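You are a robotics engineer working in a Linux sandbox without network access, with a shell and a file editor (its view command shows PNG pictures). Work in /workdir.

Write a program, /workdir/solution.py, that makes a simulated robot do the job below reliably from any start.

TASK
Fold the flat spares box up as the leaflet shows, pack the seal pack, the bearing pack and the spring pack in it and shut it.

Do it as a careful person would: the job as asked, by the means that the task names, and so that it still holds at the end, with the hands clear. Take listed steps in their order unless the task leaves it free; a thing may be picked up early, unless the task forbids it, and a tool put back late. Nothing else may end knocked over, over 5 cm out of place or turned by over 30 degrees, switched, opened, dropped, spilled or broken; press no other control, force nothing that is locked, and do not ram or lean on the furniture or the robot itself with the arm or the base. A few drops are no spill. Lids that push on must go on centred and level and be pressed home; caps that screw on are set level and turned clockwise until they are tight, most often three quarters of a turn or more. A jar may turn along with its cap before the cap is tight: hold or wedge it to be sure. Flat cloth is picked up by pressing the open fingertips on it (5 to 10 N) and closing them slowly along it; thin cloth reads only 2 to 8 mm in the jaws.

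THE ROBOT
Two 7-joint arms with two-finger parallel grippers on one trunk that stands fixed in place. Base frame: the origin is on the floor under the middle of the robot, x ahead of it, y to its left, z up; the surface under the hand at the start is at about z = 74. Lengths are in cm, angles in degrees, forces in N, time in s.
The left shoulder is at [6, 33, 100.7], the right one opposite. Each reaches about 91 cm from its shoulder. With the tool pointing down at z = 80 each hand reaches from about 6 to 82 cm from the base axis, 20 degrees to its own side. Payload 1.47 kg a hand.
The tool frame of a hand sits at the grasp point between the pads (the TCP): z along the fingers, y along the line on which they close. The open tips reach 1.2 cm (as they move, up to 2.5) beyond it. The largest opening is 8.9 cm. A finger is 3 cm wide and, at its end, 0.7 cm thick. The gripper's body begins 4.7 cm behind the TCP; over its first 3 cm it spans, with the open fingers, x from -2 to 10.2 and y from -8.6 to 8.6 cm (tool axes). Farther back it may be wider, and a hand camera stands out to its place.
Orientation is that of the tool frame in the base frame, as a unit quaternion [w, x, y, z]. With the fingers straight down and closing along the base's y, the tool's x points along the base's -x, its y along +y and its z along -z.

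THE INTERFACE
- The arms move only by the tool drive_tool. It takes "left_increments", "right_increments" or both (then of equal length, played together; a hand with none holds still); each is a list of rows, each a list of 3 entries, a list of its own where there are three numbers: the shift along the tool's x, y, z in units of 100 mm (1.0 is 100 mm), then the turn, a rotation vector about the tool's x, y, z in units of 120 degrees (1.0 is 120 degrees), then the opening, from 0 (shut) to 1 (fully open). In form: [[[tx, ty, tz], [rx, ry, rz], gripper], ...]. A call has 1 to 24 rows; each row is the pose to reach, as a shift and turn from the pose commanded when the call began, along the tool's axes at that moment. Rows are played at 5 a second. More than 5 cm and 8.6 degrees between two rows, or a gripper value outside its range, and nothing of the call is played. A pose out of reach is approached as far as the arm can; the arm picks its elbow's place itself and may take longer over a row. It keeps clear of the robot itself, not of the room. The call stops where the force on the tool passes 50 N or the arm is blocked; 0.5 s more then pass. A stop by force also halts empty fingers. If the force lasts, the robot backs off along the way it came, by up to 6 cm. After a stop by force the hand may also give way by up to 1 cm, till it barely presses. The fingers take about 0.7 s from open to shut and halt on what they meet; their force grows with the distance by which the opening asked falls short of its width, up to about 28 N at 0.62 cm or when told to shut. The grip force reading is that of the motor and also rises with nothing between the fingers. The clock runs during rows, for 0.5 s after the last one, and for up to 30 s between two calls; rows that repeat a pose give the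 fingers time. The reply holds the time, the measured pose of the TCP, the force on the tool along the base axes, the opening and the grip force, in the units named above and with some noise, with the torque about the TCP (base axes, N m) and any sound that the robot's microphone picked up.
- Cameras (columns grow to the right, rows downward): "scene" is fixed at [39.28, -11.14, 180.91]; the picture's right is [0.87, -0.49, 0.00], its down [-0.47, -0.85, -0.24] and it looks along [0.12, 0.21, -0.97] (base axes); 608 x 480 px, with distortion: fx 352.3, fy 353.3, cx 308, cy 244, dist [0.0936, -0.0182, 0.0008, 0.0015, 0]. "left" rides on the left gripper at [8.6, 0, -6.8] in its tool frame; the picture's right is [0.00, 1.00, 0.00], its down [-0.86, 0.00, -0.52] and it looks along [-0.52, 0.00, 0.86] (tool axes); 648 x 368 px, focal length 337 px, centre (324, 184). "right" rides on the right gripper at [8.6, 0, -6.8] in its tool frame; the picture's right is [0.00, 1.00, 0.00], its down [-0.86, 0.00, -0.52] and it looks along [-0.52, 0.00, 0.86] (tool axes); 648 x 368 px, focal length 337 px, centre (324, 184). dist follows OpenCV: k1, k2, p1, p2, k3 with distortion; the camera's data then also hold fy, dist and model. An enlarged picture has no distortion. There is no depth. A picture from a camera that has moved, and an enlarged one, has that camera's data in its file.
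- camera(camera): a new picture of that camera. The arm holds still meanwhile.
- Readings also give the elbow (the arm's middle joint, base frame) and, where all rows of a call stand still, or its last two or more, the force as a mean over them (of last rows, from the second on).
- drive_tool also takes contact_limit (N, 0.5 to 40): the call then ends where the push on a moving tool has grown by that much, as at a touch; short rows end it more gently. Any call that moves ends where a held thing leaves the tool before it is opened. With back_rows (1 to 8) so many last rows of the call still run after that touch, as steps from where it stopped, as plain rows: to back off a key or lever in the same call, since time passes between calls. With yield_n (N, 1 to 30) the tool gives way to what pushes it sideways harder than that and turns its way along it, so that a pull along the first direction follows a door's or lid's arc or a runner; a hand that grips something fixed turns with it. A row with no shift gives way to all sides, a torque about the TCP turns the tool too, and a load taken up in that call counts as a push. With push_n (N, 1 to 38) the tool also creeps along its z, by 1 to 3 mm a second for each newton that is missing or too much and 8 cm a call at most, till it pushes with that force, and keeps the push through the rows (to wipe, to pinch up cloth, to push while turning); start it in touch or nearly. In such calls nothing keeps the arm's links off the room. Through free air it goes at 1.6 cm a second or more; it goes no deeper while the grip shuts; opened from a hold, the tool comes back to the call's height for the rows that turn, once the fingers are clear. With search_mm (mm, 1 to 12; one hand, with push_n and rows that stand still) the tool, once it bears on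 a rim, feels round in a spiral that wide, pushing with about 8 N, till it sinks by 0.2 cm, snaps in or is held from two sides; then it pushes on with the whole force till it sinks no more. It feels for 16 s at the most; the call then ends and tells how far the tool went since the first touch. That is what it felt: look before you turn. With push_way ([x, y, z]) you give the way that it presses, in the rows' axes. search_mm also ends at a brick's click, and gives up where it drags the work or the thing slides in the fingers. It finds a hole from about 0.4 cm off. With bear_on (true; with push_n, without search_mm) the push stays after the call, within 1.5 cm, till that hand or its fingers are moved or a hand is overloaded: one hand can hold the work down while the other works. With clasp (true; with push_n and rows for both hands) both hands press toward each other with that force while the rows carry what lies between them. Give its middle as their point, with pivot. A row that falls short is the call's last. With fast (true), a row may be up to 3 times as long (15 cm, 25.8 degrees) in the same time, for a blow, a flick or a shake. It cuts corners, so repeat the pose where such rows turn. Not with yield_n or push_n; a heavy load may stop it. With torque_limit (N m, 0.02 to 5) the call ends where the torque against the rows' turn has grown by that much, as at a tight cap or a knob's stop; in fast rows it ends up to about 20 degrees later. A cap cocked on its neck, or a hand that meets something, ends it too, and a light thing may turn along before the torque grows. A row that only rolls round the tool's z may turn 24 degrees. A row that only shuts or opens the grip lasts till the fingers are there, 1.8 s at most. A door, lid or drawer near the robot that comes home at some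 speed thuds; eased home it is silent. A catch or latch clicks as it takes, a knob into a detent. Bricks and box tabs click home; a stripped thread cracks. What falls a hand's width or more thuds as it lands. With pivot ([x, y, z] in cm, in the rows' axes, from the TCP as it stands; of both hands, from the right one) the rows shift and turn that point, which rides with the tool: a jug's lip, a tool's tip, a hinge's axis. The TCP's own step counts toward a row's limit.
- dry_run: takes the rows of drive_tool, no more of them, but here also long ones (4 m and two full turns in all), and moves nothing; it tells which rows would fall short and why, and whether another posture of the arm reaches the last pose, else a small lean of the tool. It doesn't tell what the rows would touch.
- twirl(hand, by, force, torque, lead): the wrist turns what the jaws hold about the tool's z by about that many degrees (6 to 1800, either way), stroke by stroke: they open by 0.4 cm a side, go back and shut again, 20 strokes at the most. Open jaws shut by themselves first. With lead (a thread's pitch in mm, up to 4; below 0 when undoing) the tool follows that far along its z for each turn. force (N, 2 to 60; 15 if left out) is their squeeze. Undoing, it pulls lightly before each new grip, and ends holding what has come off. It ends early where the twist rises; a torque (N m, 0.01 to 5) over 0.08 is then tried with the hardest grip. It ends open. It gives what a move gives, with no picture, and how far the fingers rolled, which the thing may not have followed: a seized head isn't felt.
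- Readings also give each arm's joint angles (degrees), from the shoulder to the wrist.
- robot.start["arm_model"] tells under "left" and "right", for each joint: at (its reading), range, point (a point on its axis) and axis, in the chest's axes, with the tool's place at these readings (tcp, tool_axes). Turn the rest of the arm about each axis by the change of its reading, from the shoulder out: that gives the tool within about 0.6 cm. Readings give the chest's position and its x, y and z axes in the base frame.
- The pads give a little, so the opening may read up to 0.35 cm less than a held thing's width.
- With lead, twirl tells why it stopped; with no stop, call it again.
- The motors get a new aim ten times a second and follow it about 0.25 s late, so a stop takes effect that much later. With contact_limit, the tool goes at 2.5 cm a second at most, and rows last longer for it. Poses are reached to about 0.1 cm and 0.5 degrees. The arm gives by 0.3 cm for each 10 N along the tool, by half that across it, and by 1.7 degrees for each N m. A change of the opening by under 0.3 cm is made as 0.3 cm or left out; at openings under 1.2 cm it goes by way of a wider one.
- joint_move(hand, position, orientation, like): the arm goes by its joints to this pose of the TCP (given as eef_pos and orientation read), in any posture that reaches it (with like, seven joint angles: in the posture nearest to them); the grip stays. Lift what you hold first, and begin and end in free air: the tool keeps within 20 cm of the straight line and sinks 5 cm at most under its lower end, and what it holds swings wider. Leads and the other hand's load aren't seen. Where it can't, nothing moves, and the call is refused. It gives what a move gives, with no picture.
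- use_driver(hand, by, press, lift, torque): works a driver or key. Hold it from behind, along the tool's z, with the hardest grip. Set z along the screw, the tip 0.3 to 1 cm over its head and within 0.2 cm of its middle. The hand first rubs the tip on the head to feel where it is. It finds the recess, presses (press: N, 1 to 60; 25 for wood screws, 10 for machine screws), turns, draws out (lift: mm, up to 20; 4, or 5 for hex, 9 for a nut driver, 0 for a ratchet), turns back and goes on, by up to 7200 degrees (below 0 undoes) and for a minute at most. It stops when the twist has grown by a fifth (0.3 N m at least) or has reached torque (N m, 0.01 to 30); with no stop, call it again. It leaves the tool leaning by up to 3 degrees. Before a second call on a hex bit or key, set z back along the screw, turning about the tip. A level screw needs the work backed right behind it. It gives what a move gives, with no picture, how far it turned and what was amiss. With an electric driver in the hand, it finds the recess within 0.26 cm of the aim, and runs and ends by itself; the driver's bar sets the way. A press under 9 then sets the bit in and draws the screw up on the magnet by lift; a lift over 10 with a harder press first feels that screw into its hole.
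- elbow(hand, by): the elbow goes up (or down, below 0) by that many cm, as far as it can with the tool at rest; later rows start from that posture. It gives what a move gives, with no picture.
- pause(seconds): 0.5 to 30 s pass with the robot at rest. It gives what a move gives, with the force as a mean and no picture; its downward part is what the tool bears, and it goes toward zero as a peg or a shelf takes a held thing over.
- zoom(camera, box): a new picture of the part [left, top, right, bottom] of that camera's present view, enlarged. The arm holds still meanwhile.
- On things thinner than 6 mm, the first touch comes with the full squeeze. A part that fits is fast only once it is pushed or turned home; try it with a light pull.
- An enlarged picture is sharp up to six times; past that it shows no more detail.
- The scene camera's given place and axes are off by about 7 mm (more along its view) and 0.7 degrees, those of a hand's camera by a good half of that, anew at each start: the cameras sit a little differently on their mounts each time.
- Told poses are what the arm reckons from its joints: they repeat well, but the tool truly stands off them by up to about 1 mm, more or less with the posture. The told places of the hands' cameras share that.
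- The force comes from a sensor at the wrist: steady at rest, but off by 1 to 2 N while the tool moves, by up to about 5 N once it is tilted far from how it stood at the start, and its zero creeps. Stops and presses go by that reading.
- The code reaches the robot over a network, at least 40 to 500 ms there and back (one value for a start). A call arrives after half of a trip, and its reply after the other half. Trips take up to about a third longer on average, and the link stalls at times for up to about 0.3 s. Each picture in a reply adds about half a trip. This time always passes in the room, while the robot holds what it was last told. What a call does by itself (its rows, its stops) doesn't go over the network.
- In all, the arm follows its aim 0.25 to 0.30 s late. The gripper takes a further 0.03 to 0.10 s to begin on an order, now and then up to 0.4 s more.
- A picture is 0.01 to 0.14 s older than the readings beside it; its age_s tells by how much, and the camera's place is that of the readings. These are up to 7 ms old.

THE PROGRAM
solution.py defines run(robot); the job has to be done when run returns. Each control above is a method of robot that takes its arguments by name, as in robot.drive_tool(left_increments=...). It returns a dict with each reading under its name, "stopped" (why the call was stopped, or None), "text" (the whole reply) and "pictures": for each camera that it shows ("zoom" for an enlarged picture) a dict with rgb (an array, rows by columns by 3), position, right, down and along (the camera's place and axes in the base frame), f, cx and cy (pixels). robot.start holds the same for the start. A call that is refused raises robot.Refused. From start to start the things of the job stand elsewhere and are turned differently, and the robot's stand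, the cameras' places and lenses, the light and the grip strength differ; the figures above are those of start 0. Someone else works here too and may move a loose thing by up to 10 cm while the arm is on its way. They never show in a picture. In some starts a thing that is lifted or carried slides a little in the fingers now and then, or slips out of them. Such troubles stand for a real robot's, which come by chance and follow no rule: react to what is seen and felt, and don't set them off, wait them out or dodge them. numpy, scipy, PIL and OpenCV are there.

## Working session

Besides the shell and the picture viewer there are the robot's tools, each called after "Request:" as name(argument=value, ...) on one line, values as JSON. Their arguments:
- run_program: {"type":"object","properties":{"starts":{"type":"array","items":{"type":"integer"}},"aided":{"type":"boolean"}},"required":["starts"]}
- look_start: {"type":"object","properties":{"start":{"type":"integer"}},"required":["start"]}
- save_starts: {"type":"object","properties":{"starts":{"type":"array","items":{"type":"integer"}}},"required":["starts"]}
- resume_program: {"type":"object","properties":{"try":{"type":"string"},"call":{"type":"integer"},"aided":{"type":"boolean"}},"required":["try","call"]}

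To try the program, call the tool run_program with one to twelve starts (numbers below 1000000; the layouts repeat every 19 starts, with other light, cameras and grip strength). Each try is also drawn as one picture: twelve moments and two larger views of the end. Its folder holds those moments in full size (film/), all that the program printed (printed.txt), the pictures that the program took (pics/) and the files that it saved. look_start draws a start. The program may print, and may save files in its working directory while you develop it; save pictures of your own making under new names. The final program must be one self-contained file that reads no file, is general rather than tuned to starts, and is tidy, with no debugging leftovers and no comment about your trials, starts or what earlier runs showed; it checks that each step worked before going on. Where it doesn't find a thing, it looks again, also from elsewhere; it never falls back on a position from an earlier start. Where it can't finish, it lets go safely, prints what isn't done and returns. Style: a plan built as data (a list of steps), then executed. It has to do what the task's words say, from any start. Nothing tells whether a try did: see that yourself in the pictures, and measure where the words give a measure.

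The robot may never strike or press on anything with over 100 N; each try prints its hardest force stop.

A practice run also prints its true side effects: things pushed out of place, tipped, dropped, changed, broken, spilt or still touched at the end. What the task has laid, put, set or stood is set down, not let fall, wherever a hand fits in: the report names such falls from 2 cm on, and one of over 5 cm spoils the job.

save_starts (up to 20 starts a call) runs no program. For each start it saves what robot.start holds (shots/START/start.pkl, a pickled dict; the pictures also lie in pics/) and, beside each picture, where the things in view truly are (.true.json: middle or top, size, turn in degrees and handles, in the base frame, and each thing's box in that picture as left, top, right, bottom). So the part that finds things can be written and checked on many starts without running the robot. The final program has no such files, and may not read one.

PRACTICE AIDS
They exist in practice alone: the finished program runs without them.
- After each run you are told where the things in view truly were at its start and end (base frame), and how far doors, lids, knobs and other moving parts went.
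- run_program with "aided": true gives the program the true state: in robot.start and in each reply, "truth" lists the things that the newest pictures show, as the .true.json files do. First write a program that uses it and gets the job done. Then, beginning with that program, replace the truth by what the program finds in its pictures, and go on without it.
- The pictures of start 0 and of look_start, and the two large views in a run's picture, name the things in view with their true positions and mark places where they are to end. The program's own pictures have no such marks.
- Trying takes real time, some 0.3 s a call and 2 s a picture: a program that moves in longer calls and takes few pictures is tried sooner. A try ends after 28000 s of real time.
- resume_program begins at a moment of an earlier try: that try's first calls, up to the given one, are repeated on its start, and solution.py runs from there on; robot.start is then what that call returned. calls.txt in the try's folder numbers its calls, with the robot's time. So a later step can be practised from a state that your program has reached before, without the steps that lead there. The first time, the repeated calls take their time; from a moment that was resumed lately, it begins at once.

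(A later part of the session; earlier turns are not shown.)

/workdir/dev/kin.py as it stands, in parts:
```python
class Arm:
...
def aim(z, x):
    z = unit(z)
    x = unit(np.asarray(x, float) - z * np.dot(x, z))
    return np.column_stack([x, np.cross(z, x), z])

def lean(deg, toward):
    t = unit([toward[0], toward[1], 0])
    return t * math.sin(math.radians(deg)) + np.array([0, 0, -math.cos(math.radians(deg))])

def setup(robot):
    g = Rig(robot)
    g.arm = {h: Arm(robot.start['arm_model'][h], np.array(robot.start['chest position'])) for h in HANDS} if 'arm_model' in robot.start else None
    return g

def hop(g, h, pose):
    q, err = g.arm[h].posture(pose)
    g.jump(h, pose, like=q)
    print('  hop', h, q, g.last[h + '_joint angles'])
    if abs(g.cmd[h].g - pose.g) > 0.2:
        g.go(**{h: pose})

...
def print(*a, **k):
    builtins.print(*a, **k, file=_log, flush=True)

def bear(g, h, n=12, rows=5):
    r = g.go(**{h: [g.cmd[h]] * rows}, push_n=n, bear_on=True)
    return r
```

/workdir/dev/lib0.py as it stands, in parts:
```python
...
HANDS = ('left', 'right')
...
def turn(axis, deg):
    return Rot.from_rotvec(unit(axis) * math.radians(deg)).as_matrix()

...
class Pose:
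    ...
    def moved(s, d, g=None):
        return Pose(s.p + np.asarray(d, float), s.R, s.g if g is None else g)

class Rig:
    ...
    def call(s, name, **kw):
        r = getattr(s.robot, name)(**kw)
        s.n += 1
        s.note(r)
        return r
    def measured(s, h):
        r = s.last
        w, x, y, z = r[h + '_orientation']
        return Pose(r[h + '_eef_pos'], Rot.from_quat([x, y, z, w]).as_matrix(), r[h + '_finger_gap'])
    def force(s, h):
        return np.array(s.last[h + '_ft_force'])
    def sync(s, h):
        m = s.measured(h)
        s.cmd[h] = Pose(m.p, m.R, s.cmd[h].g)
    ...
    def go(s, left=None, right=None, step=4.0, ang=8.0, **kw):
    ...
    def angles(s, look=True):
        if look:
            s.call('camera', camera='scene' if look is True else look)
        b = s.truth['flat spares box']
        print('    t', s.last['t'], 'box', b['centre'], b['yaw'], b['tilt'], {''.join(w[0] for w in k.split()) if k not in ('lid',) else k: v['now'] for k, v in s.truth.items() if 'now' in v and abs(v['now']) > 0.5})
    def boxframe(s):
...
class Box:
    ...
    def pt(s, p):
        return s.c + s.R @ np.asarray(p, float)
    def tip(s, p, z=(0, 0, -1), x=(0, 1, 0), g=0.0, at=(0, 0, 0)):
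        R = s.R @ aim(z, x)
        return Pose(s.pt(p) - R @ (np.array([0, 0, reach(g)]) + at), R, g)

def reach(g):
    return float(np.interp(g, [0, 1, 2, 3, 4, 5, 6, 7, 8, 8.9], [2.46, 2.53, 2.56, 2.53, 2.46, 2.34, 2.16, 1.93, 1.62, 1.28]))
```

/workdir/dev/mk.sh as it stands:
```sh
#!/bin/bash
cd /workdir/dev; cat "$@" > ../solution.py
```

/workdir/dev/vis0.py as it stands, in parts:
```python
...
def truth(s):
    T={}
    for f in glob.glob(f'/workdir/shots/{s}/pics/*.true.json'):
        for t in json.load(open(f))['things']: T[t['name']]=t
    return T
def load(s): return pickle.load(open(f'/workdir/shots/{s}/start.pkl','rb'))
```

```bash
cd /workdir/dev; cat > sk2.py <<'E'
SGN = {'left': 1, 'right': -1}
def other(h): return 'left' if h == 'right' else 'right'
def meanF(g, h): return np.array(g.last.get(h + '_mean force', g.force(h)))
def tipin(g, B, h, at=(0,0,0)):
    m = g.measured(h)
    return B.R.T @ (m.p + m.R @ (np.array(at, float) + [0, 0, reach(g.cmd[h].g)]) - B.c)
def wrap(a): return (a + 180) % 360 - 180
W = Box((0, 0), 0)
def heading(a): return [math.cos(math.radians(a)), math.sin(math.radians(a)), 0]

def look(g):
    g.angles()
    return g.boxframe()

def rise(g, h, z):
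    c = tipin(g, W, h)
    return g.cmd[h].moved([0, 0, max(0, z - c[2])])

def free(g, h, up=9):
    g.sync(h)
    g.go(**{h: rise(g, h, up)})
    g.sync(h)

def move_pack(g, h, name, to, yaw_to, z_to=0.0, up=4):
    t = g.truth[name]; w = t['size'][0]
    a = t['yaw'] + 90
    a = wrap(2 * (a - SGN[h] * 30)) / 2 + SGN[h] * 30
    P = lambda c, z, a, gap: Pose([c[0], c[1], 74 + z + 2.45], aim([0, 0, -1], heading(a)), gap)
    c = t['centre']
    hop(g, h, P(c, 12, a, w + 2.5))
    g.go(**{h: [P(c, 3, a, w + 2.5), P(c, 0.35, a, w + 2.5)]})
    g.go(**{h: [P(c, 0.35, a, w - 0.3)] * 3}); print(name, 'grip', g.last[h + '_finger_gap'], g.last[h + '_grasp_force'])
    w -= 0.3
    g.go(**{h: [P(c, up, a, w), P(to, up, yaw_to, w), P(to, 1 + z_to, yaw_to, w), P(to, 0.35 + z_to, yaw_to, w)]})
    g.go(**{h: [P(to, 0.35 + z_to, yaw_to, w + 1.2)] * 3 + [P(to, 10, yaw_to, w + 1.2)]})

OUTLINE = np.array([(10.3,-16.6),(10.3,-11.7),(14.0,-11.7),(14.95,-10.2),(14.95,10.2),(14.0,11.7),(10.0,11.7),(12.5,15),(13.3,17.5),(13.3,21),(9.6,23),(8.6,26.9)])
OUTLINE = np.vstack([OUTLINE, OUTLINE[::-1] * [-1, 1]])
def drag(g, c_to, yaw_to, first=True):
    M = np.array([0, 4.0, 0])
    for it in range(14):
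        B = look(g)
        G = Box(c_to, yaw_to)
        da, d = wrap(yaw_to - B.yaw), G.pt(M) - B.pt(M)
        if abs(da) < 2 and np.linalg.norm(d) < 0.8: break
        da = float(np.clip(da * 1.35, -50, 50))
        d = d * 1.05
        pts = {}
        for h in HANDS:
            u = B.R.T @ heading(90 * SGN[h] - da / 2)
            r = max(r for r in np.arange(5, 17, 0.5) if cv2.pointPolygonTest(OUTLINE.astype(np.float32), tuple((M + u * r)[:2]), True) > 1.8)
            pts[h] = B.pt(M + u * r) - B.pt(M)
        def P(h, t, z):
            T = turn([0, 0, 1], da * t)
            R = T @ aim([0, 0, -1], heading(45 * SGN[h] - da / 2))
            return Pose(B.pt(M) + d * t + T @ pts[h] + [0, 0, z + reach(0)], R, 0)
        if first:
            for h in HANDS: hop(g, h, P(h, 0, 10))
            first = False
        g.go(**{h: [P(h, 0, 4), P(h, 0, 0.5)] for h in HANDS})
        g.go(**{h: [g.cmd[h]] * 3 for h in HANDS}, push_n=4)
        for h in HANDS: g.sync(h)
        z = {h: tipin(g, W, h)[2] for h in HANDS}
        g.go(**{h: [P(h, t, z[h]) for t in np.linspace(0, 1, 15)[1:]] for h in HANDS}, push_n=4)
        for h in HANDS: g.sync(h)
        g.go(**{h: g.cmd[h].moved([0, 0, 4]) for h in HANDS})
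        for h in HANDS: g.sync(h)
E
cat > e10.py <<'E'
def run(robot):
    g = setup(robot)
    hop(g, 'left', W.tip([45, 35, 25], x=heading(45)))
    hop(g, 'right', W.tip([45, -35, 25], x=heading(-45)))
    g.angles()
    move_pack(g, 'right', 'bearing pack', (55, -32), 0)
    g.angles()
    move_pack(g, 'right', 'spring pack', (45, -34), 0)
    drag(g, (54.5, 0), 90)
    g.go(**{h: W.tip([50, 25 * SGN[h], 14], x=heading(90 * SGN[h])) for h in HANDS})
    g.angles(); g.call('pause', seconds=0.5); print('calls', g.n)
E
./mk.sh lib0.py kin.py sk2.py e10.py
```

```text
(no output)
```

Request:
run_program(starts=[16], aided=true)

```text
start 16: the program ran to its end; ended at 57 s after 35 calls; force stops 0; side effects: none; picture: runs/015_start16/film.png
truly, at the start (base frame, cm): flat spares box middle [51.6, 16.2, 74.1], turned 82.0 degrees; seal pack middle [42.5, 41.0, 74.9], turned -66.0 degrees; flat spares box inside top [51.5, 16.2, 74.3], turned 82.0 degrees; bearing pack middle [46.4, -3.4, 74.9], turned 140.0 degrees; spring pack middle [44.4, -21.2, 74.9], turned -146.0 degrees; flat spares box left side middle [50.0, 3.7, 74.1], turned to 0.0 degrees (shut 90.0, open 0.0); flat spares box left back ear middle [41.3, 4.9, 74.1], turned to 0.0 degrees (shut 90.0, open 0.0); flat spares box left front ear middle [58.9, 2.6, 74.1], turned to -0.0 degrees (shut 90.0, open 0.0); flat spares box left lid wing middle [32.9, 7.1, 74.1], turned to 0.0 degrees (shut 90.0, open 0.0); flat spares box right lid wing middle [35.9, 29.9, 74.1], turned to 0.0 degrees (shut 90.0, open 0.0); flat spares box right back ear middle [44.6, 29.8, 74.1], turned to 0.0 degrees (shut 90.0, open 0.0); flat spares box lid middle [34.7, 18.5, 74.1], turned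 to -0.0 degrees (shut 90.0, open 0.0); flat spares box back wall middle [42.9, 17.4, 74.1], turned to -0.0 degrees (shut 90.0, open 0.0); flat spares box lid flap middle [26.9, 19.5, 74.1], turned to -0.0 degrees (shut 90.0, open 0.0); flat spares box front wall middle [60.4, 15.0, 74.1], turned to -0.0 degrees (shut 90.0, open 0.0); flat spares box right side middle [53.3, 28.6, 74.1], turned to 0.0 degrees (shut 90.0, open 0.0)
truly, at the end (base frame, cm): flat spares box middle [54.6, 0.3, 74.2], turned 90.0 degrees; seal pack middle [42.5, 41.0, 74.9], turned -66.0 degrees; flat spares box inside top [54.4, 0.3, 74.3], turned 90.0 degrees; bearing pack middle [55.2, -32.1, 74.9], turned 90.0 degrees; spring pack middle [45.0, -34.0, 74.9], turned -90.0 degrees; flat spares box right back ear middle [45.8, 12.8, 74.2], turned to 0.1 degrees (shut 90.0, open 0.0); flat spares box right side middle [54.6, 12.9, 74.1], turned to -0.0 degrees (shut 90.0, open 0.0); flat spares box left back ear middle [45.8, -12.2, 74.2], turned to 0.1 degrees (shut 90.0, open 0.0); flat spares box left side middle [54.6, -12.3, 74.2], turned to -0.0 degrees (shut 90.0, open 0.0); flat spares box right front ear middle [63.6, 12.8, 74.2], turned to 0.0 degrees (shut 90.0, open 0.0); flat spares box right lid wing middle [37.2, 11.8, 74.2], turned to 0.0 degrees (shut 90.0, open 0.0); flat spares box left front ear middle [63.5, -12.3, 74.2], turned to 0.0 degrees (shut 90.0, open 0.0); flat spares box left lid wing middle [37.1, -11.2, 74.2], turned to 0.0 degrees (shut 90.0, open 0.0); flat spares box back wall middle [45.7, 0.3, 74.2], turned to 0.0 degrees (shut 90.0, open 0.0); flat spares box lid middle [37.4, 0.3, 74.2], turned to 0.0 degrees (shut 90.0, open 0.0); flat spares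 box front wall middle [63.4, 0.3, 74.2], turned to 0.0 degrees (shut 90.0, open 0.0)
truly, parts that move: flat spares box left side turns from 90 (shut) to 0 (open) degrees: 0 at the start, 0 to 0 on the way, -0 at the end; flat spares box left back ear turns from 90 (shut) to 0 (open) degrees: 0 at the start, 0 to 0.1 on the way, 0.1 at the end; flat spares box left front ear turns from 90 (shut) to 0 (open) degrees: -0 at the start, -0 to -0 on the way, 0 at the end; flat spares box left lid wing turns from 90 (shut) to 0 (open) degrees: 0 at the start, 0 to 0 on the way, 0 at the end; flat spares box right lid wing turns from 90 (shut) to 0 (open) degrees: 0 at the start, 0 to 0 on the way, 0 at the end; flat spares box right back ear turns from 90 (shut) to 0 (open) degrees: 0 at the start, 0 to 0.1 on the way, 0.1 at the end; flat spares box lid turns from 90 (shut) to 0 (open) degrees: -0 at the start, -0 to -0 on the way, 0 at the end; flat spares box back wall turns from 90 (shut) to 0 (open) degrees: -0 at the start, -0 to -0 on the way, 0 at the end
```

```bash
cd /workdir; dev/lg; tail -5 $(ls -d runs/* | tail -1)/calls.txt
```

```text
runs/015_start16
  hop left [ -2.72 -16.78  -0.18 126.29  -0.06  70.49  42.12] [-1.8, -16.6, -0.9, 126.2, -0.5, 70.6, 42.5]
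  hop right [ -2.75 -16.77  -0.18 126.29  -0.05  70.48  42.09] [-3.3, -16.9, 0.3, 126.5, 0.1, 70.3, 42.1]
    t 11.5 box [51.6, 16.2, 74.1] 82.0 0 {}
  hop right [ 35.96  11.24   0.28 117.33  -0.06  51.43 -13.73] [33.1, 11.4, 3.3, 117.0, -0.8, 51.8, -13.0]
bearing pack grip 4.79 5.2
    t 22.1 box [51.6, 16.2, 74.1] 82.0 0 {}
  hop right [ 17.39  -6.32  -0.31 138.55  -0.04  47.77  73.1 ] [16.7, -6.3, 0.5, 138.5, -0.2, 47.8, 73.3]
spring pack grip 3.96 5.7
    t 33.0 box [51.6, 16.2, 74.1] 82.0 0 {}
  hop left [  4.77   0.76  -0.31 134.34  -0.    44.9   44.36] [1.6, 0.7, 2.8, 134.3, 0.0, 45.0, 44.2]
  hop right [ 42.52  20.91  -0.3  107.25   0.14  51.84  92.24] [41.0, 21.0, 1.3, 106.9, -0.7, 52.2, 92.8]
    t 46.7 box [54.0, 4.3, 74.2] 91.0 0 {}
    t 53.8 box [54.6, 0.3, 74.2] 90.0 0 {}
    t 55.9 box [54.6, 0.3, 74.2] 90.0 0 {}
calls 35
31 53.8 s drive_tool
32 53.9 s camera
33 55.9 s drive_tool
34 55.9 s camera
35 57.1 s pause
```

```bash
cd /workdir/dev; python3 - <<'E'
import pickle, numpy as np
s=pickle.load(open('/workdir/shots/16/start.pkl','rb'))
def L(x):
    if isinstance(x,dict): return {k:L(v) for k,v in x.items()}
    return np.array(x).tolist() if not isinstance(x,str) else x
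open('am.py','w').write('AM = %r\nCHEST = %r\n'%(L(s['arm_model']),L(s['chest position']))+'''
def setup(robot):
    g = Rig(robot)
    st = robot.start
    g.arm = {h: Arm(st['arm_model'][h], np.array(st['chest position'])) if 'arm_model' in st else Arm(AM[h], np.array(CHEST)) for h in HANDS}
    for h in HANDS:
        if g.cmd[h].g < 0.1: g.cmd[h].g = 0.0
    return g
''')
E
cat > sk3.py <<'E'
def sind(a): return math.sin(math.radians(a))
def cosd(a): return math.cos(math.radians(a))

def hold(g, B, h, X, Y, n=28, tilt=15, up=9):
    s = SGN[h]
    k = dict(z=lean(tilt, [-s, 0, 0]), x=[s, 0, 0], at=(1.5, 0, 0))
    g.go(**{h: [rise(g, h, up), B.tip([X, Y, up], **k), B.tip([X, Y, 0.6], **k)]})
    bear(g, h, n, rows=6)

def lift_flap(g, B, h, hinge, out, L, pre=1.3, top=62, z0=0.0):
    hinge, out = np.array([*hinge, 0.0]), np.array([*out, 0.0])
    at = np.array([-1.5, 0, 0])
    T = lambda d, z: B.tip(hinge + out * d + [0, 0, z], x=out, at=at)
    def rep(tag):
        p = tipin(g, B, h, at) - hinge; F = B.R.T @ meanF(g, h)
        print(f'  {tag}: d {p@out:.2f} z {p[2]:.2f} Fout {F@out:.1f} Fz {F[2]:.1f}')
    g.go(**{h: [rise(g, h, 9), T(L + 1.2, 9), T(L + 1.2, 1)]})
    g.go(**{h: [T(L + 0.8, -0.05)] + [T(L - pre, 0)] * 3}, step=0.5); rep('pre')
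    way = lambda t: T((L - pre) * cosd(t), (L - pre / 2) * sind(t))
    f = 4.8 / L
    g.go(**{h: [way(t * f) for t in (1.5, 3, 5, 8, 11, 15, 20, 20, 20)]}); rep('20')
    g.go(**{h: [way(t) for t in np.arange(20 * f + 5 * f, top, 7 * f)] + [way(top)] * 3}); rep('top')
    return T, rep

def fold_side(g, B, h, over=138, dwell=10):
    s = SGN[h]
    T, rep = lift_flap(g, B, h, (s * 10.15, 0), (s, 0), 4.8)
    arc = lambda t, r, off=0.15: T(r * cosd(t) + off * sind(t), r * sind(t) - off * cosd(t))
    g.go(**{h: [arc(55, 5.1, 0), T(5.6, 2.0), T(5.6, 0.6)]})
    g.go(**{h: [T(1.2, 0.8), T(0.3, 2.9), arc(100, 3.6), arc(120, 3.6)] + [arc(over, 3.6)] * 4}, step=0.8); rep('over'); g.angles()
    g.call('pause', seconds=dwell)
    g.go(**{h: [arc(115, 3.6), arc(95, 3.6), T(1.8, 3.4), T(1.8, 7)]}, step=1.2); g.angles()

def fold_ear(g, B, h, sy, over=145, side=84, z=1.2):
    s = SGN[h]
    def P(a, z, extra=0):
        d = np.array([-s * sind(a), sy * cosd(a), 0]); n = np.array([s * cosd(a), sy * sind(a), 0])
        rho = np.interp(a, [0, 90, 145], [3.3, 3.3, 4.2])
        lean_out = cosd(side) * np.interp(a, [0, 90], [4.6, 1.5])
        c = np.array([s * (10.15 + lean_out), sy * 6.06, z]) + d * rho + n * (0.14 + 1.5 * abs(cosd(a)) + 0.9 * abs(sind(a)) + extra)
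        return B.tip(c, x=[s, 0, 0])
    g.go(**{h: [rise(g, h, 6.5), P(0, 6.5, 1.2), P(0, z, 1.2)]})
    g.go(**{h: [P(a, z) for a in np.linspace(0, over, 14)] + [P(over, z)] * 2}, step=1.2)
    print('  ear', s, sy, B.R.T @ meanF(g, h)); g.angles()
    g.go(**{h: [P(a, z) for a in np.linspace(over, 65, 6)] + [P(65, 6.5)]}); g.angles()
E
cat > e11.py <<'E'
def run(robot):
    g = setup(robot)
    B = look(g)
    hold(g, B, 'right', -3, 0); B = look(g)
    fold_side(g, B, 'left')
    free(g, 'right')
    B = look(g)
    hold(g, B, 'left', 3, 0); B = look(g)
    fold_side(g, B, 'right')
    print('calls', g.n)
    B = look(g)
    fold_ear(g, B, 'right', -1)
    fold_ear(g, B, 'right', 1)
    free(g, 'left')
    B = look(g)
    hold(g, B, 'right', -2.5, 0, n=15); B = look(g)
    fold_ear(g, B, 'left', -1)
    fold_ear(g, B, 'left', 1)
    free(g, 'right')
    g.go(**{h: W.tip([50, 22 * SGN[h], 14], x=heading(90 * SGN[h])) for h in HANDS})
    g.angles(); g.call('pause', seconds=0.5); print('calls', g.n)
E
./mk.sh lib0.py kin.py am.py sk2.py sk3.py e11.py
```

```text
(no output)
```

Request:
resume_program(try="015_start16", call=35, aided=true)

```text
start 16: the program ran to its end; ended at 171 s after 59 calls; force stops 0; side effects: none; picture: runs/016_start16/film.png
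truly, at the start (base frame, cm): flat spares box middle [51.6, 16.2, 74.1], turned 82.0 degrees; seal pack middle [42.5, 41.0, 74.9], turned -66.0 degrees; flat spares box inside top [51.5, 16.2, 74.3], turned 82.0 degrees; bearing pack middle [46.4, -3.4, 74.9], turned 140.0 degrees; spring pack middle [44.4, -21.2, 74.9], turned -146.0 degrees; flat spares box left side middle [50.0, 3.7, 74.1], turned to 0.0 degrees (shut 90.0, open 0.0); flat spares box left back ear middle [41.3, 4.9, 74.1], turned to 0.0 degrees (shut 90.0, open 0.0); flat spares box left front ear middle [58.9, 2.6, 74.1], turned to -0.0 degrees (shut 90.0, open 0.0); flat spares box left lid wing middle [32.9, 7.1, 74.1], turned to 0.0 degrees (shut 90.0, open 0.0); flat spares box right lid wing middle [35.9, 29.9, 74.1], turned to 0.0 degrees (shut 90.0, open 0.0); flat spares box right back ear middle [44.6, 29.8, 74.1], turned to 0.0 degrees (shut 90.0, open 0.0); flat spares box lid middle [34.7, 18.5, 74.1], turned to -0.0 degrees (shut 90.0, open 0.0); flat spares box back wall middle [42.9, 17.4, 74.1], turned to -0.0 degrees (shut 90.0, open 0.0); flat spares box lid flap middle [26.9, 19.5, 74.1], turned to -0.0 degrees (shut 90.0, open 0.0); flat spares box front wall middle [60.4, 15.0, 74.1], turned to -0.0 degrees (shut 90.0, open 0.0); flat spares box right side middle [53.3, 28.6, 74.1], turned to 0.0 degrees (shut 90.0, open 0.0)
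truly, at the end (base frame, cm): flat spares box middle [55.7, 0.5, 74.2], turned 89.0 degrees; seal pack middle [42.5, 41.0, 74.9], turned -66.0 degrees; flat spares box inside top [55.5, 0.5, 74.3], turned 89.0 degrees; bearing pack middle [55.2, -32.1, 74.9], turned 90.0 degrees; spring pack middle [45.0, -34.0, 74.9], turned -90.0 degrees; flat spares box right side middle [55.8, 11.3, 76.5], turned to 74.5 degrees (shut 90.0, open 0.0); flat spares box right back ear middle [48.9, 8.9, 77.2], turned to 73.4 degrees (shut 90.0, open 0.0); flat spares box left side middle [55.6, -10.2, 76.5], turned to 75.4 degrees (shut 90.0, open 0.0); flat spares box left back ear middle [48.8, -7.6, 77.1], turned to 74.2 degrees (shut 90.0, open 0.0); flat spares box right lid wing middle [38.4, 12.2, 74.2], turned to 0.0 degrees (shut 90.0, open 0.0); flat spares box right front ear middle [62.6, 8.5, 77.2], turned to 74.7 degrees (shut 90.0, open 0.0); flat spares box left lid wing middle [38.2, -10.8, 74.2], turned to 0.0 degrees (shut 90.0, open 0.0); flat spares box left front ear middle [62.5, -7.6, 77.2], turned to 72.9 degrees (shut 90.0, open 0.0); flat spares box back wall middle [46.9, 0.6, 74.2], turned to -0.0 degrees (shut 90.0, open 0.0); flat spares box lid middle [38.6, 0.7, 74.2], turned to -0.0 degrees (shut 90.0, open 0.0); flat spares box front wall middle [64.5, 0.4, 74.2], turned to 0.0 degrees (shut 90.0, open 0.0)
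truly, parts that move: flat spares box left side turns from 90 (shut) to 0 (open) degrees: 0 at the start, 0 to 135.2 on the way, 75.4 at the end; flat spares box left back ear turns from 90 (shut) to 0 (open) degrees: 0 at the start, -1.8 to 141.5 on the way, 74.2 at the end; flat spares box left front ear turns from 90 (shut) to 0 (open) degrees: -0 at the start, -1.8 to 139.5 on the way, 72.9 at the end; flat spares box left lid wing turns from 90 (shut) to 0 (open) degrees: 0 at the start, 0 to 0 on the way, 0 at the end; flat spares box right lid wing turns from 90 (shut) to 0 (open) degrees: 0 at the start, 0 to 0 on the way, 0 at the end; flat spares box right back ear turns from 90 (shut) to 0 (open) degrees: 0 at the start, -0.8 to 140.8 on the way, 73.4 at the end; flat spares box lid turns from 90 (shut) to 0 (open) degrees: -0 at the start, -0 to -0 on the way, -0 at the end; flat spares box back wall turns from 90 (shut) to 0 (open) degrees: -0 at the start, -0 to -0 on the way, -0 at the end
```

```bash
cd /workdir; dev/lg; tail -2 $(ls -d runs/* | tail -1)/calls.txt
```

```text
runs/016_start16
    t 57.1 box [54.6, 0.3, 74.2] 90.0 0 {}
    t 61.8 box [55.0, 0.7, 74.1] 90.0 0 {}
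  pre: d 4.77 z 0.10 Fout 16.6 Fz 4.2
  20: d 4.58 z 1.29 Fout 15.8 Fz 0.3
  top: d 2.30 z 4.31 Fout 10.8 Fz 12.6
  over: d -2.40 z 2.69 Fout 4.2 Fz 1.3
    t 76.7 box [55.2, 0.5, 74.1] 89.0 0 {'rs': 134.3}
    t 90.6 box [55.2, 0.5, 74.1] 89.0 0 {'rbe': -0.8, 'rs': 79.7, 'rfe': -0.8}
    t 92.1 box [55.1, 0.5, 74.2] 89.0 0 {'rbe': -0.8, 'rs': 79.7, 'rfe': -0.8}
    t 96.8 box [55.4, 0.3, 74.1] 89.0 0 {'rbe': -0.8, 'rs': 79.7, 'rfe': -0.8}
  pre: d 4.80 z -0.09 Fout 16.5 Fz 2.6
  20: d 4.61 z 1.16 Fout 15.9 Fz 0.1
  top: d 2.22 z 4.22 Fout 10.2 Fz 12.5
  over: d -2.35 z 2.59 Fout 4.6 Fz 1.8
    t 112.3 box [55.7, 0.3, 74.1] 89.0 0 {'rbe': -0.8, 'rs': 79.6, 'lbe': -1.3, 'ls': 135.0, 'rfe': -0.8, 'lfe': -1.3}
    t 126.2 box [55.8, 0.3, 74.1] 89.0 0 {'rbe': -0.8, 'rs': 79.6, 'lbe': -1.3, 'ls': 80.1, 'rfe': -0.8, 'lfe': -1.3}
calls 29
    t 126.2 box [55.8, 0.3, 74.1] 89.0 0 {'rbe': -0.8, 'rs': 79.6, 'lbe': -1.3, 'ls': 80.1, 'rfe': -0.8, 'lfe': -1.3}
  ear -1 -1 [ 0.3  -0.34  0.09]
    t 132.0 box [55.8, 0.2, 74.1] 89.0 0 {'rbe': -0.8, 'rs': 79.6, 'lbe': -1.3, 'ls': 80.2, 'rfe': -0.8, 'lfe': 139.5}
    t 134.4 box [55.8, 0.2, 74.1] 89.0 0 {'rbe': -0.8, 'rs': 79.6, 'lbe': -1.3, 'ls': 76.5, 'rfe': -0.8, 'lfe': 73.0}
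  ear -1 1 [0.39 0.59 0.01]
    t 140.5 box [55.8, 0.2, 74.1] 89.0 0 {'rbe': -0.8, 'rs': 79.6, 'lbe': 141.3, 'ls': 79.0, 'rfe': -0.8, 'lfe': 73.0}
    t 143.0 box [55.8, 0.2, 74.1] 89.0 0 {'rbe': -0.8, 'rs': 79.6, 'lbe': 74.3, 'ls': 75.4, 'rfe': -0.8, 'lfe': 73.0}
    t 145.1 box [55.5, 0.2, 74.2] 89.0 0 {'rbe': -0.8, 'rs': 79.6, 'lbe': 74.2, 'ls': 75.4, 'rfe': -0.8, 'lfe': 73.0}
    t 149.0 box [55.7, 0.4, 74.1] 89.0 0 {'rbe': -0.8, 'rs': 79.6, 'lbe': 74.2, 'ls': 75.4, 'rfe': -0.8, 'lfe': 72.9}
  ear 1 -1 [-0.54 -0.3   0.32]
    t 155.2 box [55.8, 0.5, 74.1] 89.0 0 {'rbe': -0.8, 'rs': 78.5, 'lbe': 74.2, 'ls': 75.4, 'rfe': 142.8, 'lfe': 72.9}
    t 157.5 box [55.8, 0.5, 74.1] 89.0 0 {'rbe': -0.8, 'rs': 74.6, 'lbe': 74.2, 'ls': 75.4, 'rfe': 74.7, 'lfe': 72.9}
  ear 1 1 [-0.31  0.56  0.15]
    t 163.6 box [55.8, 0.5, 74.1] 89.0 0 {'rbe': 140.8, 'rs': 80.2, 'lbe': 74.2, 'ls': 75.4, 'rfe': 74.7, 'lfe': 72.9}
    t 166.0 box [55.8, 0.5, 74.1] 89.0 0 {'rbe': 73.5, 'rs': 74.5, 'lbe': 74.2, 'ls': 75.4, 'rfe': 74.7, 'lfe': 72.9}
    t 170.0 box [55.7, 0.5, 74.2] 89.0 0 {'rbe': 73.4, 'rs': 74.5, 'lbe': 74.2, 'ls': 75.4, 'rfe': 74.7, 'lfe': 72.9}
calls 59
93 170.1 s camera
94 171.3 s pause
```

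View /workdir/runs/016_start16/film.png

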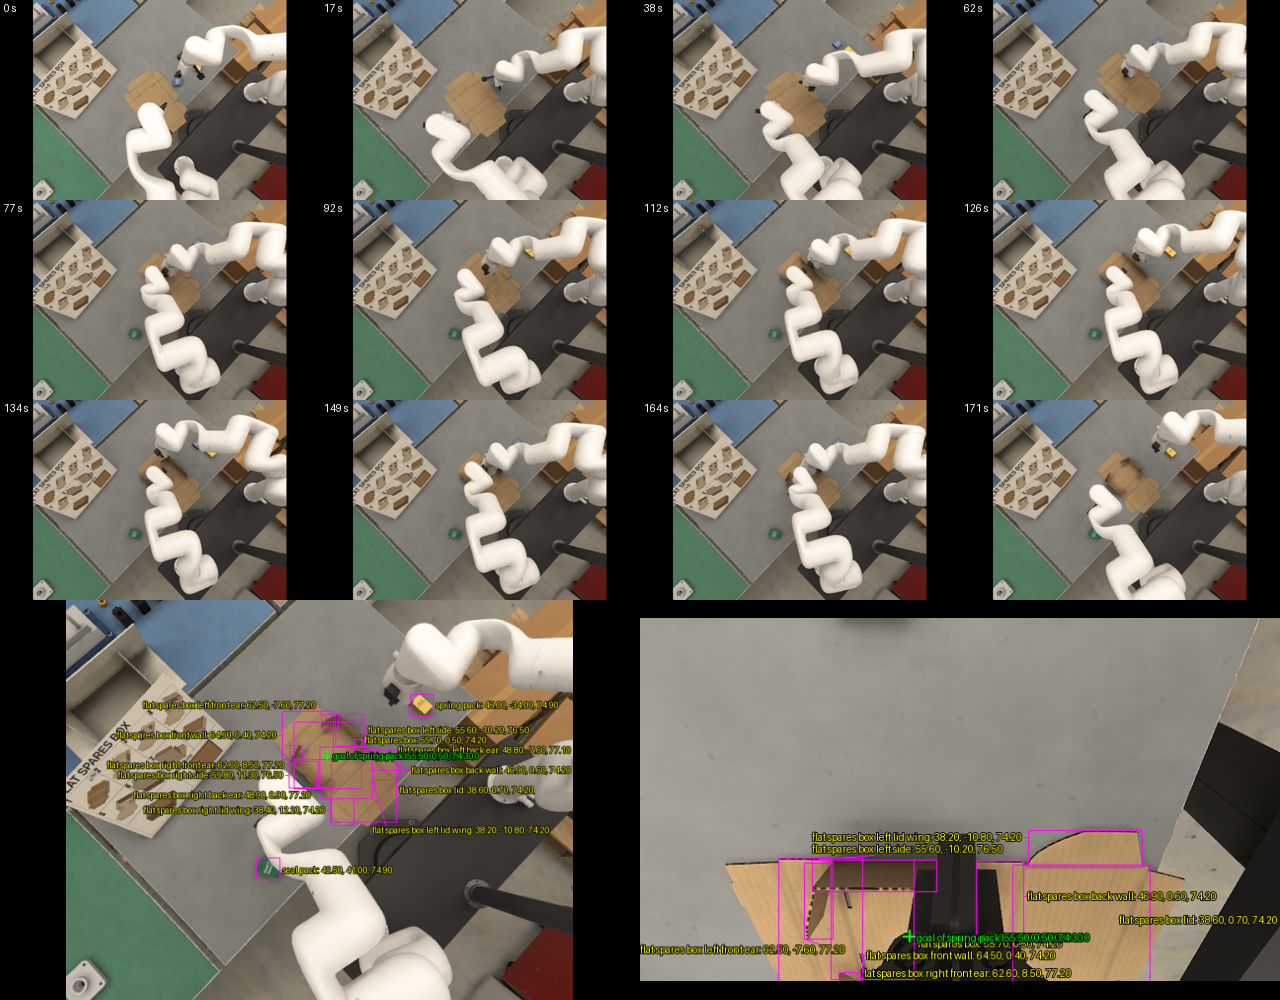

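```bash
cd /workdir/dev; cat >> sk3.py <<'E'

def slide(g, B, h, X, Y, d, tilt=15):
    hold(g, B, h, X, Y, n=6, tilt=tilt)
    g.sync(h)
    g.go(**{h: [g.cmd[h].moved(B.R @ np.array([*d, 0]) * t) for t in np.linspace(0, 1, 8)[1:]]}, push_n=6)
    free(g, h, 3)

def front_up(g, B, h, gap=5, pre=0.9, X=0):
    s = SGN[h]; L = 10.2
    def T(d, z, gap=gap, tilt=4):
        return B.tip([X, -6.43 - d, z], z=lean(tilt, [0, 1, 0]) * [1, 1, 1], x=[s, 0, 0], g=gap, at=(0, s * gap / 2, 0))
    def rep(tag):
        p = tipin(g, B, h, (0, s * g.cmd[h].g / 2, 0)); F = B.R.T @ meanF(g, h)
        print(f'  {tag}: d {-6.43-p[1]:.2f} z {p[2]:.2f} Fout {-F[1]:.1f} Fz {F[2]:.1f}')
    g.go(**{h: [rise(g, h, 9), T(L + 1.2, 9), T(L + 1.2, 1)]})
    g.go(**{h: [T(L + 0.8, -0.05)] + [T(L - pre, 0)] * 3}, step=0.5); rep('pre')
    way = lambda t: T((L - pre) * cosd(t), (L - pre / 2) * sind(t))
    g.go(**{h: [way(t) for t in (0.7, 1.5, 2.5, 4, 6, 8, 10, 10, 10)]}); rep('10'); g.angles()
    g.go(**{h: [way(t) for t in (13, 16, 20, 24, 28, 32, 32, 32)]}); rep('32'); g.angles()
    g.go(**{h: [way(t) for t in (37, 42, 48, 54, 54, 54)]}); rep('54'); g.angles()
    g.go(**{h: [T(4, 7.3), T(2, 7), T(0.1, 6.8), T(0.1, 6.8), T(0.1, 6.8)]}, step=0.8); rep('up'); g.angles()
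    g.call('camera', camera=h)
    return T, rep
E
cat > e12.py <<'E'
def run(robot):
    g = setup(robot)
    B = look(g)
    slide(g, B, 'left', 0, 4.5, (0, 3.0))
    B = look(g)
    hold(g, B, 'left', 0, 4.5, tilt=20); B = look(g)
    h = 'right'
    T, rep = front_up(g, B, h)
    g.go(**{h: [T(-1, 6.6), T(-1, 6.6), T(-1, 6.6)]}, step=0.8); rep('more'); g.angles()
    g.go(**{h: [T(2, 7), T(7, 7.5), T(8, 10)]}, step=1.5); g.angles()
    g.call('camera', camera=h)
    g.call('pause', seconds=0.5); print('calls', g.n)
E
./mk.sh lib0.py kin.py am.py sk2.py sk3.py e12.py
```

```text
(no output)
```

Request:
resume_program(try="016_start16", call=94, aided=true)

```text
start 16: the program ran to its end; ended at 207 s after 27 calls; force stops 0; side effects: sb box is still touched; picture: runs/017_start16/film.png
truly, at the start (base frame, cm): flat spares box middle [51.6, 16.2, 74.1], turned 82.0 degrees; seal pack middle [42.5, 41.0, 74.9], turned -66.0 degrees; flat spares box inside top [51.5, 16.2, 74.3], turned 82.0 degrees; bearing pack middle [46.4, -3.4, 74.9], turned 140.0 degrees; spring pack middle [44.4, -21.2, 74.9], turned -146.0 degrees; flat spares box left side middle [50.0, 3.7, 74.1], turned to 0.0 degrees (shut 90.0, open 0.0); flat spares box left back ear middle [41.3, 4.9, 74.1], turned to 0.0 degrees (shut 90.0, open 0.0); flat spares box left front ear middle [58.9, 2.6, 74.1], turned to -0.0 degrees (shut 90.0, open 0.0); flat spares box left lid wing middle [32.9, 7.1, 74.1], turned to 0.0 degrees (shut 90.0, open 0.0); flat spares box right lid wing middle [35.9, 29.9, 74.1], turned to 0.0 degrees (shut 90.0, open 0.0); flat spares box right back ear middle [44.6, 29.8, 74.1], turned to 0.0 degrees (shut 90.0, open 0.0); flat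 spares box lid middle [34.7, 18.5, 74.1], turned to -0.0 degrees (shut 90.0, open 0.0); flat spares box back wall middle [42.9, 17.4, 74.1], turned to -0.0 degrees (shut 90.0, open 0.0); flat spares box lid flap middle [26.9, 19.5, 74.1], turned to -0.0 degrees (shut 90.0, open 0.0); flat spares box front wall middle [60.4, 15.0, 74.1], turned to -0.0 degrees (shut 90.0, open 0.0); flat spares box right side middle [53.3, 28.6, 74.1], turned to 0.0 degrees (shut 90.0, open 0.0)
truly, at the end (base frame, cm): flat spares box middle [53.8, -0.3, 74.1], turned 90.0 degrees; seal pack middle [42.5, 41.0, 74.9], turned -66.0 degrees; flat spares box inside top [53.6, -0.3, 74.3], turned 90.0 degrees; flat spares box back wall middle [44.9, -0.3, 74.2], turned to 0.0 degrees (shut 90.0, open 0.0); flat spares box left back ear middle [46.9, -8.5, 77.1], turned to 74.2 degrees (shut 90.0, open 0.0); flat spares box right back ear middle [47.0, 8.0, 77.1], turned to 73.3 degrees (shut 90.0, open 0.0); flat spares box left side middle [53.7, -11.1, 76.5], turned to 75.4 degrees (shut 90.0, open 0.0); flat spares box wall top middle [65.3, -0.4, 74.2], turned to -0.4 degrees (shut 90.0, open 0.0); flat spares box right side middle [53.8, 10.5, 76.5], turned to 74.5 degrees (shut 90.0, open 0.0); flat spares box inner wall middle [68.0, -0.4, 74.2], turned to -0.1 degrees (shut 90.0, open 0.0); flat spares box front wall middle [62.6, -0.4, 74.2], turned to 0.6 degrees (shut 90.0, open 0.0); flat spares box lid middle [36.6, -0.2, 74.2], turned to -0.0 degrees (shut 90.0, open 0.0); flat spares box right front ear middle [60.7, 7.7, 77.2], turned to 74.5 degrees (shut 90.0, open 0.0); flat spares box left front ear middle [60.6, -8.4, 77.2], turned to 72.8 degrees (shut 90.0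, open 0.0); flat spares box left lid wing middle [36.3, -11.7, 74.2], turned to 0.0 degrees (shut 90.0, open 0.0); flat spares box right lid wing middle [36.4, 11.3, 74.2], turned to 0.0 degrees (shut 90.0, open 0.0)
truly, parts that move: flat spares box left side turns from 90 (shut) to 0 (open) degrees: 0 at the start, 0 to 135.2 on the way, 75.4 at the end; flat spares box left back ear turns from 90 (shut) to 0 (open) degrees: 0 at the start, -1.8 to 141.5 on the way, 74.2 at the end; flat spares box left front ear turns from 90 (shut) to 0 (open) degrees: -0 at the start, -1.8 to 139.5 on the way, 72.8 at the end; flat spares box left lid wing turns from 90 (shut) to 0 (open) degrees: 0 at the start, 0 to 0 on the way, 0 at the end; flat spares box right lid wing turns from 90 (shut) to 0 (open) degrees: 0 at the start, 0 to 0 on the way, 0 at the end; flat spares box right back ear turns from 90 (shut) to 0 (open) degrees: 0 at the start, -0.8 to 140.8 on the way, 73.3 at the end; flat spares box lid turns from 90 (shut) to 0 (open) degrees: -0 at the start, -0 to -0 on the way, -0 at the end; flat spares box back wall turns from 90 (shut) to 0 (open) degrees: -0 at the start, -0 to -0 on the way, 0 at the end
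```

```bash
cd /workdir; dev/lg; tail -2 $(ls -d runs/* | tail -1)/calls.txt
```

```text
runs/017_start16
    t 171.3 box [55.7, 0.5, 74.2] 89.0 0 {'rs': 74.5, 'rbe': 73.4, 'ls': 75.4, 'lbe': 74.2, 'rfe': 74.7, 'lfe': 72.9}
    t 178.9 box [53.3, 0.4, 74.2] 89.0 0 {'rs': 74.5, 'rbe': 73.4, 'ls': 75.4, 'lbe': 74.2, 'rfe': 74.5, 'lfe': 72.8}
    t 182.7 box [53.6, -0.1, 74.1] 90.0 0 {'rs': 74.5, 'rbe': 73.3, 'ls': 75.4, 'lbe': 74.2, 'rfe': 74.5, 'lfe': 72.8}
   stopped:  ['right hand out of reach, approached as far as the arm can: row 9 (row 9: the arm is stretched; short by 0.9 cm and 0.0 degrees)']
  pre: d 9.93 z 0.40 Fout 10.0 Fz 0.5
  10: d 9.67 z 1.99 Fout 7.9 Fz 0.7
    t 193.9 box [53.7, -0.2, 74.1] 90.0 0 {'rs': 74.5, 'rbe': 73.3, 'ls': 75.4, 'lbe': 74.2, 'rfe': 74.5, 'lfe': 72.8, 'fw': 6.3, 'wt': 6.1, 'iw': 5.6}
  32: d 7.96 z 5.14 Fout -0.0 Fz 0.0
    t 197.0 box [53.7, -0.3, 74.1] 90.0 0 {'rs': 74.5, 'rbe': 73.3, 'ls': 75.4, 'lbe': 74.2, 'rfe': 74.5, 'lfe': 72.8, 'fw': 0.6}
  54: d 5.54 z 7.83 Fout -0.2 Fz -0.1
    t 198.9 box [53.7, -0.3, 74.1] 90.0 0 {'rs': 74.5, 'rbe': 73.3, 'ls': 75.4, 'lbe': 74.2, 'rfe': 74.5, 'lfe': 72.8, 'fw': 0.6}
  up: d 0.30 z 6.82 Fout 2.6 Fz 0.8
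    t 201.7 box [53.7, -0.3, 74.1] 90.0 0 {'rs': 74.5, 'rbe': 73.3, 'ls': 75.4, 'lbe': 74.2, 'rfe': 74.5, 'lfe': 72.8, 'fw': 0.6}
  more: d -0.18 z 7.01 Fout 11.4 Fz 2.6
    t 203.3 box [53.7, -0.3, 74.1] 90.0 0 {'rs': 74.5, 'rbe': 73.3, 'ls': 75.4, 'lbe': 74.2, 'rfe': 74.5, 'lfe': 72.8, 'fw': 0.6}
    t 205.9 box [53.8, -0.3, 74.1] 90.0 0 {'rs': 74.5, 'rbe': 73.3, 'ls': 75.4, 'lbe': 74.2, 'rfe': 74.5, 'lfe': 72.8, 'fw': 0.6}
calls 27
120 206.1 s camera
121 207.2 s pause
```

```bash
cd /workdir/dev; cat >> sk3.py <<'E'

def front_up(g, B, h, gap=4, n=7, X=-2):
    s = SGN[h]; L = 10.2
    def T(d, z, gap=gap, tilt=5):
        return B.tip([X, -6.43 - d, z], z=lean(tilt, [0, 1, 0]), x=[s, 0, 0], g=gap, at=(0, s * gap / 2, 0))
    def rep(tag):
        p = tipin(g, B, h, (0, s * g.cmd[h].g / 2, 0)); F = B.R.T @ meanF(g, h)
        print(f'  {tag}: d {-6.43-p[1]:.2f} z {p[2]:.2f} Fout {-F[1]:.1f} Fz {F[2]:.1f}')
        return -6.43 - p[1], p[2]
    g.go(**{h: [rise(g, h, 9), T(L + 1.2, 9), T(L + 1.2, 0.6)]})
    g.go(**{h: [g.cmd[h]] * 3}, push_n=2); g.sync(h); d, z0 = rep('table')
    g.go(**{h: [T(L + 0.6, z0 + 0.08)]})
    way = (g.cmd[h].R.T @ B.R[:, 1]).tolist()
    g.go(**{h: [g.cmd[h]] * 5}, push_n=n, push_way=way); g.sync(h); d0, z = rep('pre')
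    def up(hs):
        c = g.cmd[h]; d, z = rep('from')
        ins = lambda q: (q * q) / (2 * 7.5)
        g.go(**{h: [c.moved(B.R @ [0, ins(q) - ins(z - z0), q - (z - z0)]) for q in hs] + [c.moved(B.R @ [0, ins(hs[-1]) - ins(z - z0), hs[-1] - (z - z0)])] * 2}, push_n=n, push_way=way)
        g.sync(h); rep('to'); g.angles()
    up([0.2, 0.4, 0.6, 0.9, 1.2, 1.6, 2.0])
    up([2.4, 2.8, 3.2, 3.6, 4.0])
    up([4.3, 4.6, 4.9, 5.2])
    return T, rep
E
cat > e12.py <<'E'
def run(robot):
    g = setup(robot)
    B = look(g)
    slide(g, B, 'left', 0, 3, (-6, 2.5))
    B = look(g)
    hold(g, B, 'left', 2.5, 1.5, tilt=18); B = look(g)
    h = 'right'
    T, rep = front_up(g, B, h)
    g.go(**{h: [T(5.5, 5.8)] * 3}, step=0.6); rep('a'); g.angles()
    g.go(**{h: [T(3, 6.3)] * 3}, step=0.6); rep('b'); g.angles()
    g.go(**{h: [T(0.1, 6.3)] * 3}, step=0.6); rep('c'); g.angles()
    g.call('camera', camera=h)
    g.go(**{h: [T(-1, 6.3)] * 3}, step=0.8); rep('more'); g.angles()
    g.go(**{h: [T(2, 7), T(7, 7.5), T(8, 10)]}, step=1.5); g.angles()
    g.call('camera', camera=h)
    g.call('pause', seconds=0.5); print('calls', g.n)
E
./mk.sh lib0.py kin.py am.py sk2.py sk3.py e12.py
```

```text
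(no output)
```

Request:
resume_program(try="016_start16", call=94, aided=true)

```text
start 16: the program ran to its end; ended at 210 s after 32 calls; force stops 0; side effects: sb box is still touched; picture: runs/018_start16/film.png
truly, at the start (base frame, cm): flat spares box middle [51.6, 16.2, 74.1], turned 82.0 degrees; seal pack middle [42.5, 41.0, 74.9], turned -66.0 degrees; flat spares box inside top [51.5, 16.2, 74.3], turned 82.0 degrees; bearing pack middle [46.4, -3.4, 74.9], turned 140.0 degrees; spring pack middle [44.4, -21.2, 74.9], turned -146.0 degrees; flat spares box left side middle [50.0, 3.7, 74.1], turned to 0.0 degrees (shut 90.0, open 0.0); flat spares box left back ear middle [41.3, 4.9, 74.1], turned to 0.0 degrees (shut 90.0, open 0.0); flat spares box left front ear middle [58.9, 2.6, 74.1], turned to -0.0 degrees (shut 90.0, open 0.0); flat spares box left lid wing middle [32.9, 7.1, 74.1], turned to 0.0 degrees (shut 90.0, open 0.0); flat spares box right lid wing middle [35.9, 29.9, 74.1], turned to 0.0 degrees (shut 90.0, open 0.0); flat spares box right back ear middle [44.6, 29.8, 74.1], turned to 0.0 degrees (shut 90.0, open 0.0); flat spares box lid middle [34.7, 18.5, 74.1], turned to -0.0 degrees (shut 90.0, open 0.0); flat spares box back wall middle [42.9, 17.4, 74.1], turned to -0.0 degrees (shut 90.0, open 0.0); flat spares box lid flap middle [26.9, 19.5, 74.1], turned to -0.0 degrees (shut 90.0, open 0.0); flat spares box front wall middle [60.4, 15.0, 74.1], turned to -0.0 degrees (shut 90.0, open 0.0); flat spares box right side middle [53.3, 28.6, 74.1], turned to 0.0 degrees (shut 90.0, open 0.0)
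truly, at the end (base frame, cm): flat spares box middle [54.8, -4.1, 74.1], turned 89.0 degrees; seal pack middle [42.5, 41.0, 74.9], turned -66.0 degrees; flat spares box inside top [54.6, -4.1, 74.3], turned 89.0 degrees; bearing pack middle [55.2, -32.1, 74.9], turned 90.0 degrees; spring pack middle [45.0, -34.0, 74.9], turned -90.0 degrees; flat spares box back wall middle [46.0, -4.0, 74.2], turned to 0.0 degrees (shut 90.0, open 0.0); flat spares box right side middle [54.9, 6.7, 76.5], turned to 74.5 degrees (shut 90.0, open 0.0); flat spares box right front ear middle [61.8, 3.9, 77.2], turned to 74.4 degrees (shut 90.0, open 0.0); flat spares box front wall middle [63.6, -4.2, 74.2], turned to 0.0 degrees (shut 90.0, open 0.0); flat spares box left back ear middle [47.9, -12.3, 77.1], turned to 74.1 degrees (shut 90.0, open 0.0); flat spares box left front ear middle [61.6, -12.3, 77.2], turned to 72.8 degrees (shut 90.0, open 0.0); flat spares box left side middle [54.7, -14.9, 76.5], turned to 75.4 degrees (shut 90.0, open 0.0); flat spares box wall top middle [66.4, -4.3, 74.2], turned to 0.0 degrees (shut 90.0, open 0.0); flat spares box inner wall middle [69.0, -4.3, 74.2], turned to -0.0 degrees (shut 90.0, open 0.0); flat spares box lid middle [37.7, -3.9, 74.2], turned to -0.0 degrees (shut 90.0, open 0.0); flat spares box right lid wing middle [37.5, 7.6, 74.2], turned to 0.0 degrees (shut 90.0, open 0.0)
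truly, parts that move: flat spares box left side turns from 90 (shut) to 0 (open) degrees: 0 at the start, 0 to 75.4 on the way, 75.4 at the end; flat spares box left back ear turns from 90 (shut) to 0 (open) degrees: 0 at the start, 0 to 74.2 on the way, 74.1 at the end; flat spares box left front ear turns from 90 (shut) to 0 (open) degrees: -0 at the start, -0 to 72.9 on the way, 72.8 at the end; flat spares box left lid wing turns from 90 (shut) to 0 (open) degrees: 0 at the start, 0 to 0 on the way, 0 at the end; flat spares box right lid wing turns from 90 (shut) to 0 (open) degrees: 0 at the start, 0 to 0 on the way, 0 at the end; flat spares box right back ear turns from 90 (shut) to 0 (open) degrees: 0 at the start, 0 to 73.4 on the way, 73.3 at the end; flat spares box lid turns from 90 (shut) to 0 (open) degrees: -0 at the start, -0 to -0 on the way, -0 at the end; flat spares box back wall turns from 90 (shut) to 0 (open) degrees: -0 at the start, -0 to -0 on the way, 0 at the end
```

```bash
cd /workdir; dev/lg; tail -2 $(ls -d runs/* | tail -1)/calls.txt
```

```text
runs/018_start16
    t 171.3 box [55.7, 0.5, 74.2] 89.0 0 {'rs': 74.5, 'rbe': 73.4, 'ls': 75.4, 'lbe': 74.2, 'rfe': 74.7, 'lfe': 72.9}
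    t 178.9 box [54.3, -3.5, 74.2] 89.0 0 {'rs': 74.5, 'rbe': 73.3, 'ls': 75.4, 'lbe': 74.1, 'rfe': 74.4, 'lfe': 72.8}
    t 182.9 box [54.6, -3.9, 74.1] 89.0 0 {'rs': 74.5, 'rbe': 73.3, 'ls': 75.4, 'lbe': 74.1, 'rfe': 74.4, 'lfe': 72.8}
  table: d 11.33 z 0.37 Fout 0.1 Fz -0.0
  pre: d 9.38 z 0.34 Fout 0.1 Fz -0.1
  from: d 9.38 z 0.34 Fout 0.1 Fz -0.1
  to: d 6.50 z 2.50 Fout -0.1 Fz -0.1
    t 192.9 box [54.7, -4.0, 74.1] 89.0 0 {'rs': 74.5, 'rbe': 73.3, 'ls': 75.4, 'lbe': 74.1, 'rfe': 74.4, 'lfe': 72.8}
  from: d 6.50 z 2.50 Fout -0.1 Fz -0.1
  to: d 3.72 z 4.32 Fout -0.2 Fz -0.1
    t 195.1 box [54.7, -4.0, 74.1] 89.0 0 {'rs': 74.5, 'rbe': 73.3, 'ls': 75.4, 'lbe': 74.1, 'rfe': 74.4, 'lfe': 72.8}
  from: d 3.72 z 4.32 Fout -0.2 Fz -0.1
  to: d 1.27 z 5.55 Fout -0.0 Fz 0.0
    t 197.0 box [54.7, -4.1, 74.1] 89.0 0 {'rs': 74.5, 'rbe': 73.3, 'ls': 75.4, 'lbe': 74.1, 'rfe': 74.4, 'lfe': 72.8}
  a: d 5.42 z 5.79 Fout 0.0 Fz -0.1
    t 199.8 box [54.8, -4.1, 74.1] 89.0 0 {'rs': 74.5, 'rbe': 73.3, 'ls': 75.4, 'lbe': 74.1, 'rfe': 74.4, 'lfe': 72.8}
  b: d 2.94 z 6.31 Fout -0.1 Fz -0.0
    t 201.9 box [54.8, -4.1, 74.1] 89.0 0 {'rs': 74.5, 'rbe': 73.3, 'ls': 75.4, 'lbe': 74.1, 'rfe': 74.4, 'lfe': 72.8}
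  c: d 0.04 z 6.30 Fout -0.0 Fz 0.0
    t 204.1 box [54.8, -4.1, 74.1] 89.0 0 {'rs': 74.5, 'rbe': 73.3, 'ls': 75.4, 'lbe': 74.1, 'rfe': 74.4, 'lfe': 72.8}
  more: d -0.84 z 6.36 Fout 3.5 Fz 0.2
    t 205.7 box [54.8, -4.1, 74.1] 89.0 0 {'rs': 74.5, 'rbe': 73.3, 'ls': 75.4, 'lbe': 74.1, 'rfe': 74.4, 'lfe': 72.8}
    t 208.3 box [54.8, -4.1, 74.1] 89.0 0 {'rs': 74.5, 'rbe': 73.3, 'ls': 75.4, 'lbe': 74.1, 'rfe': 74.4, 'lfe': 72.8}
calls 32
125 208.5 s camera
126 209.7 s pause
```

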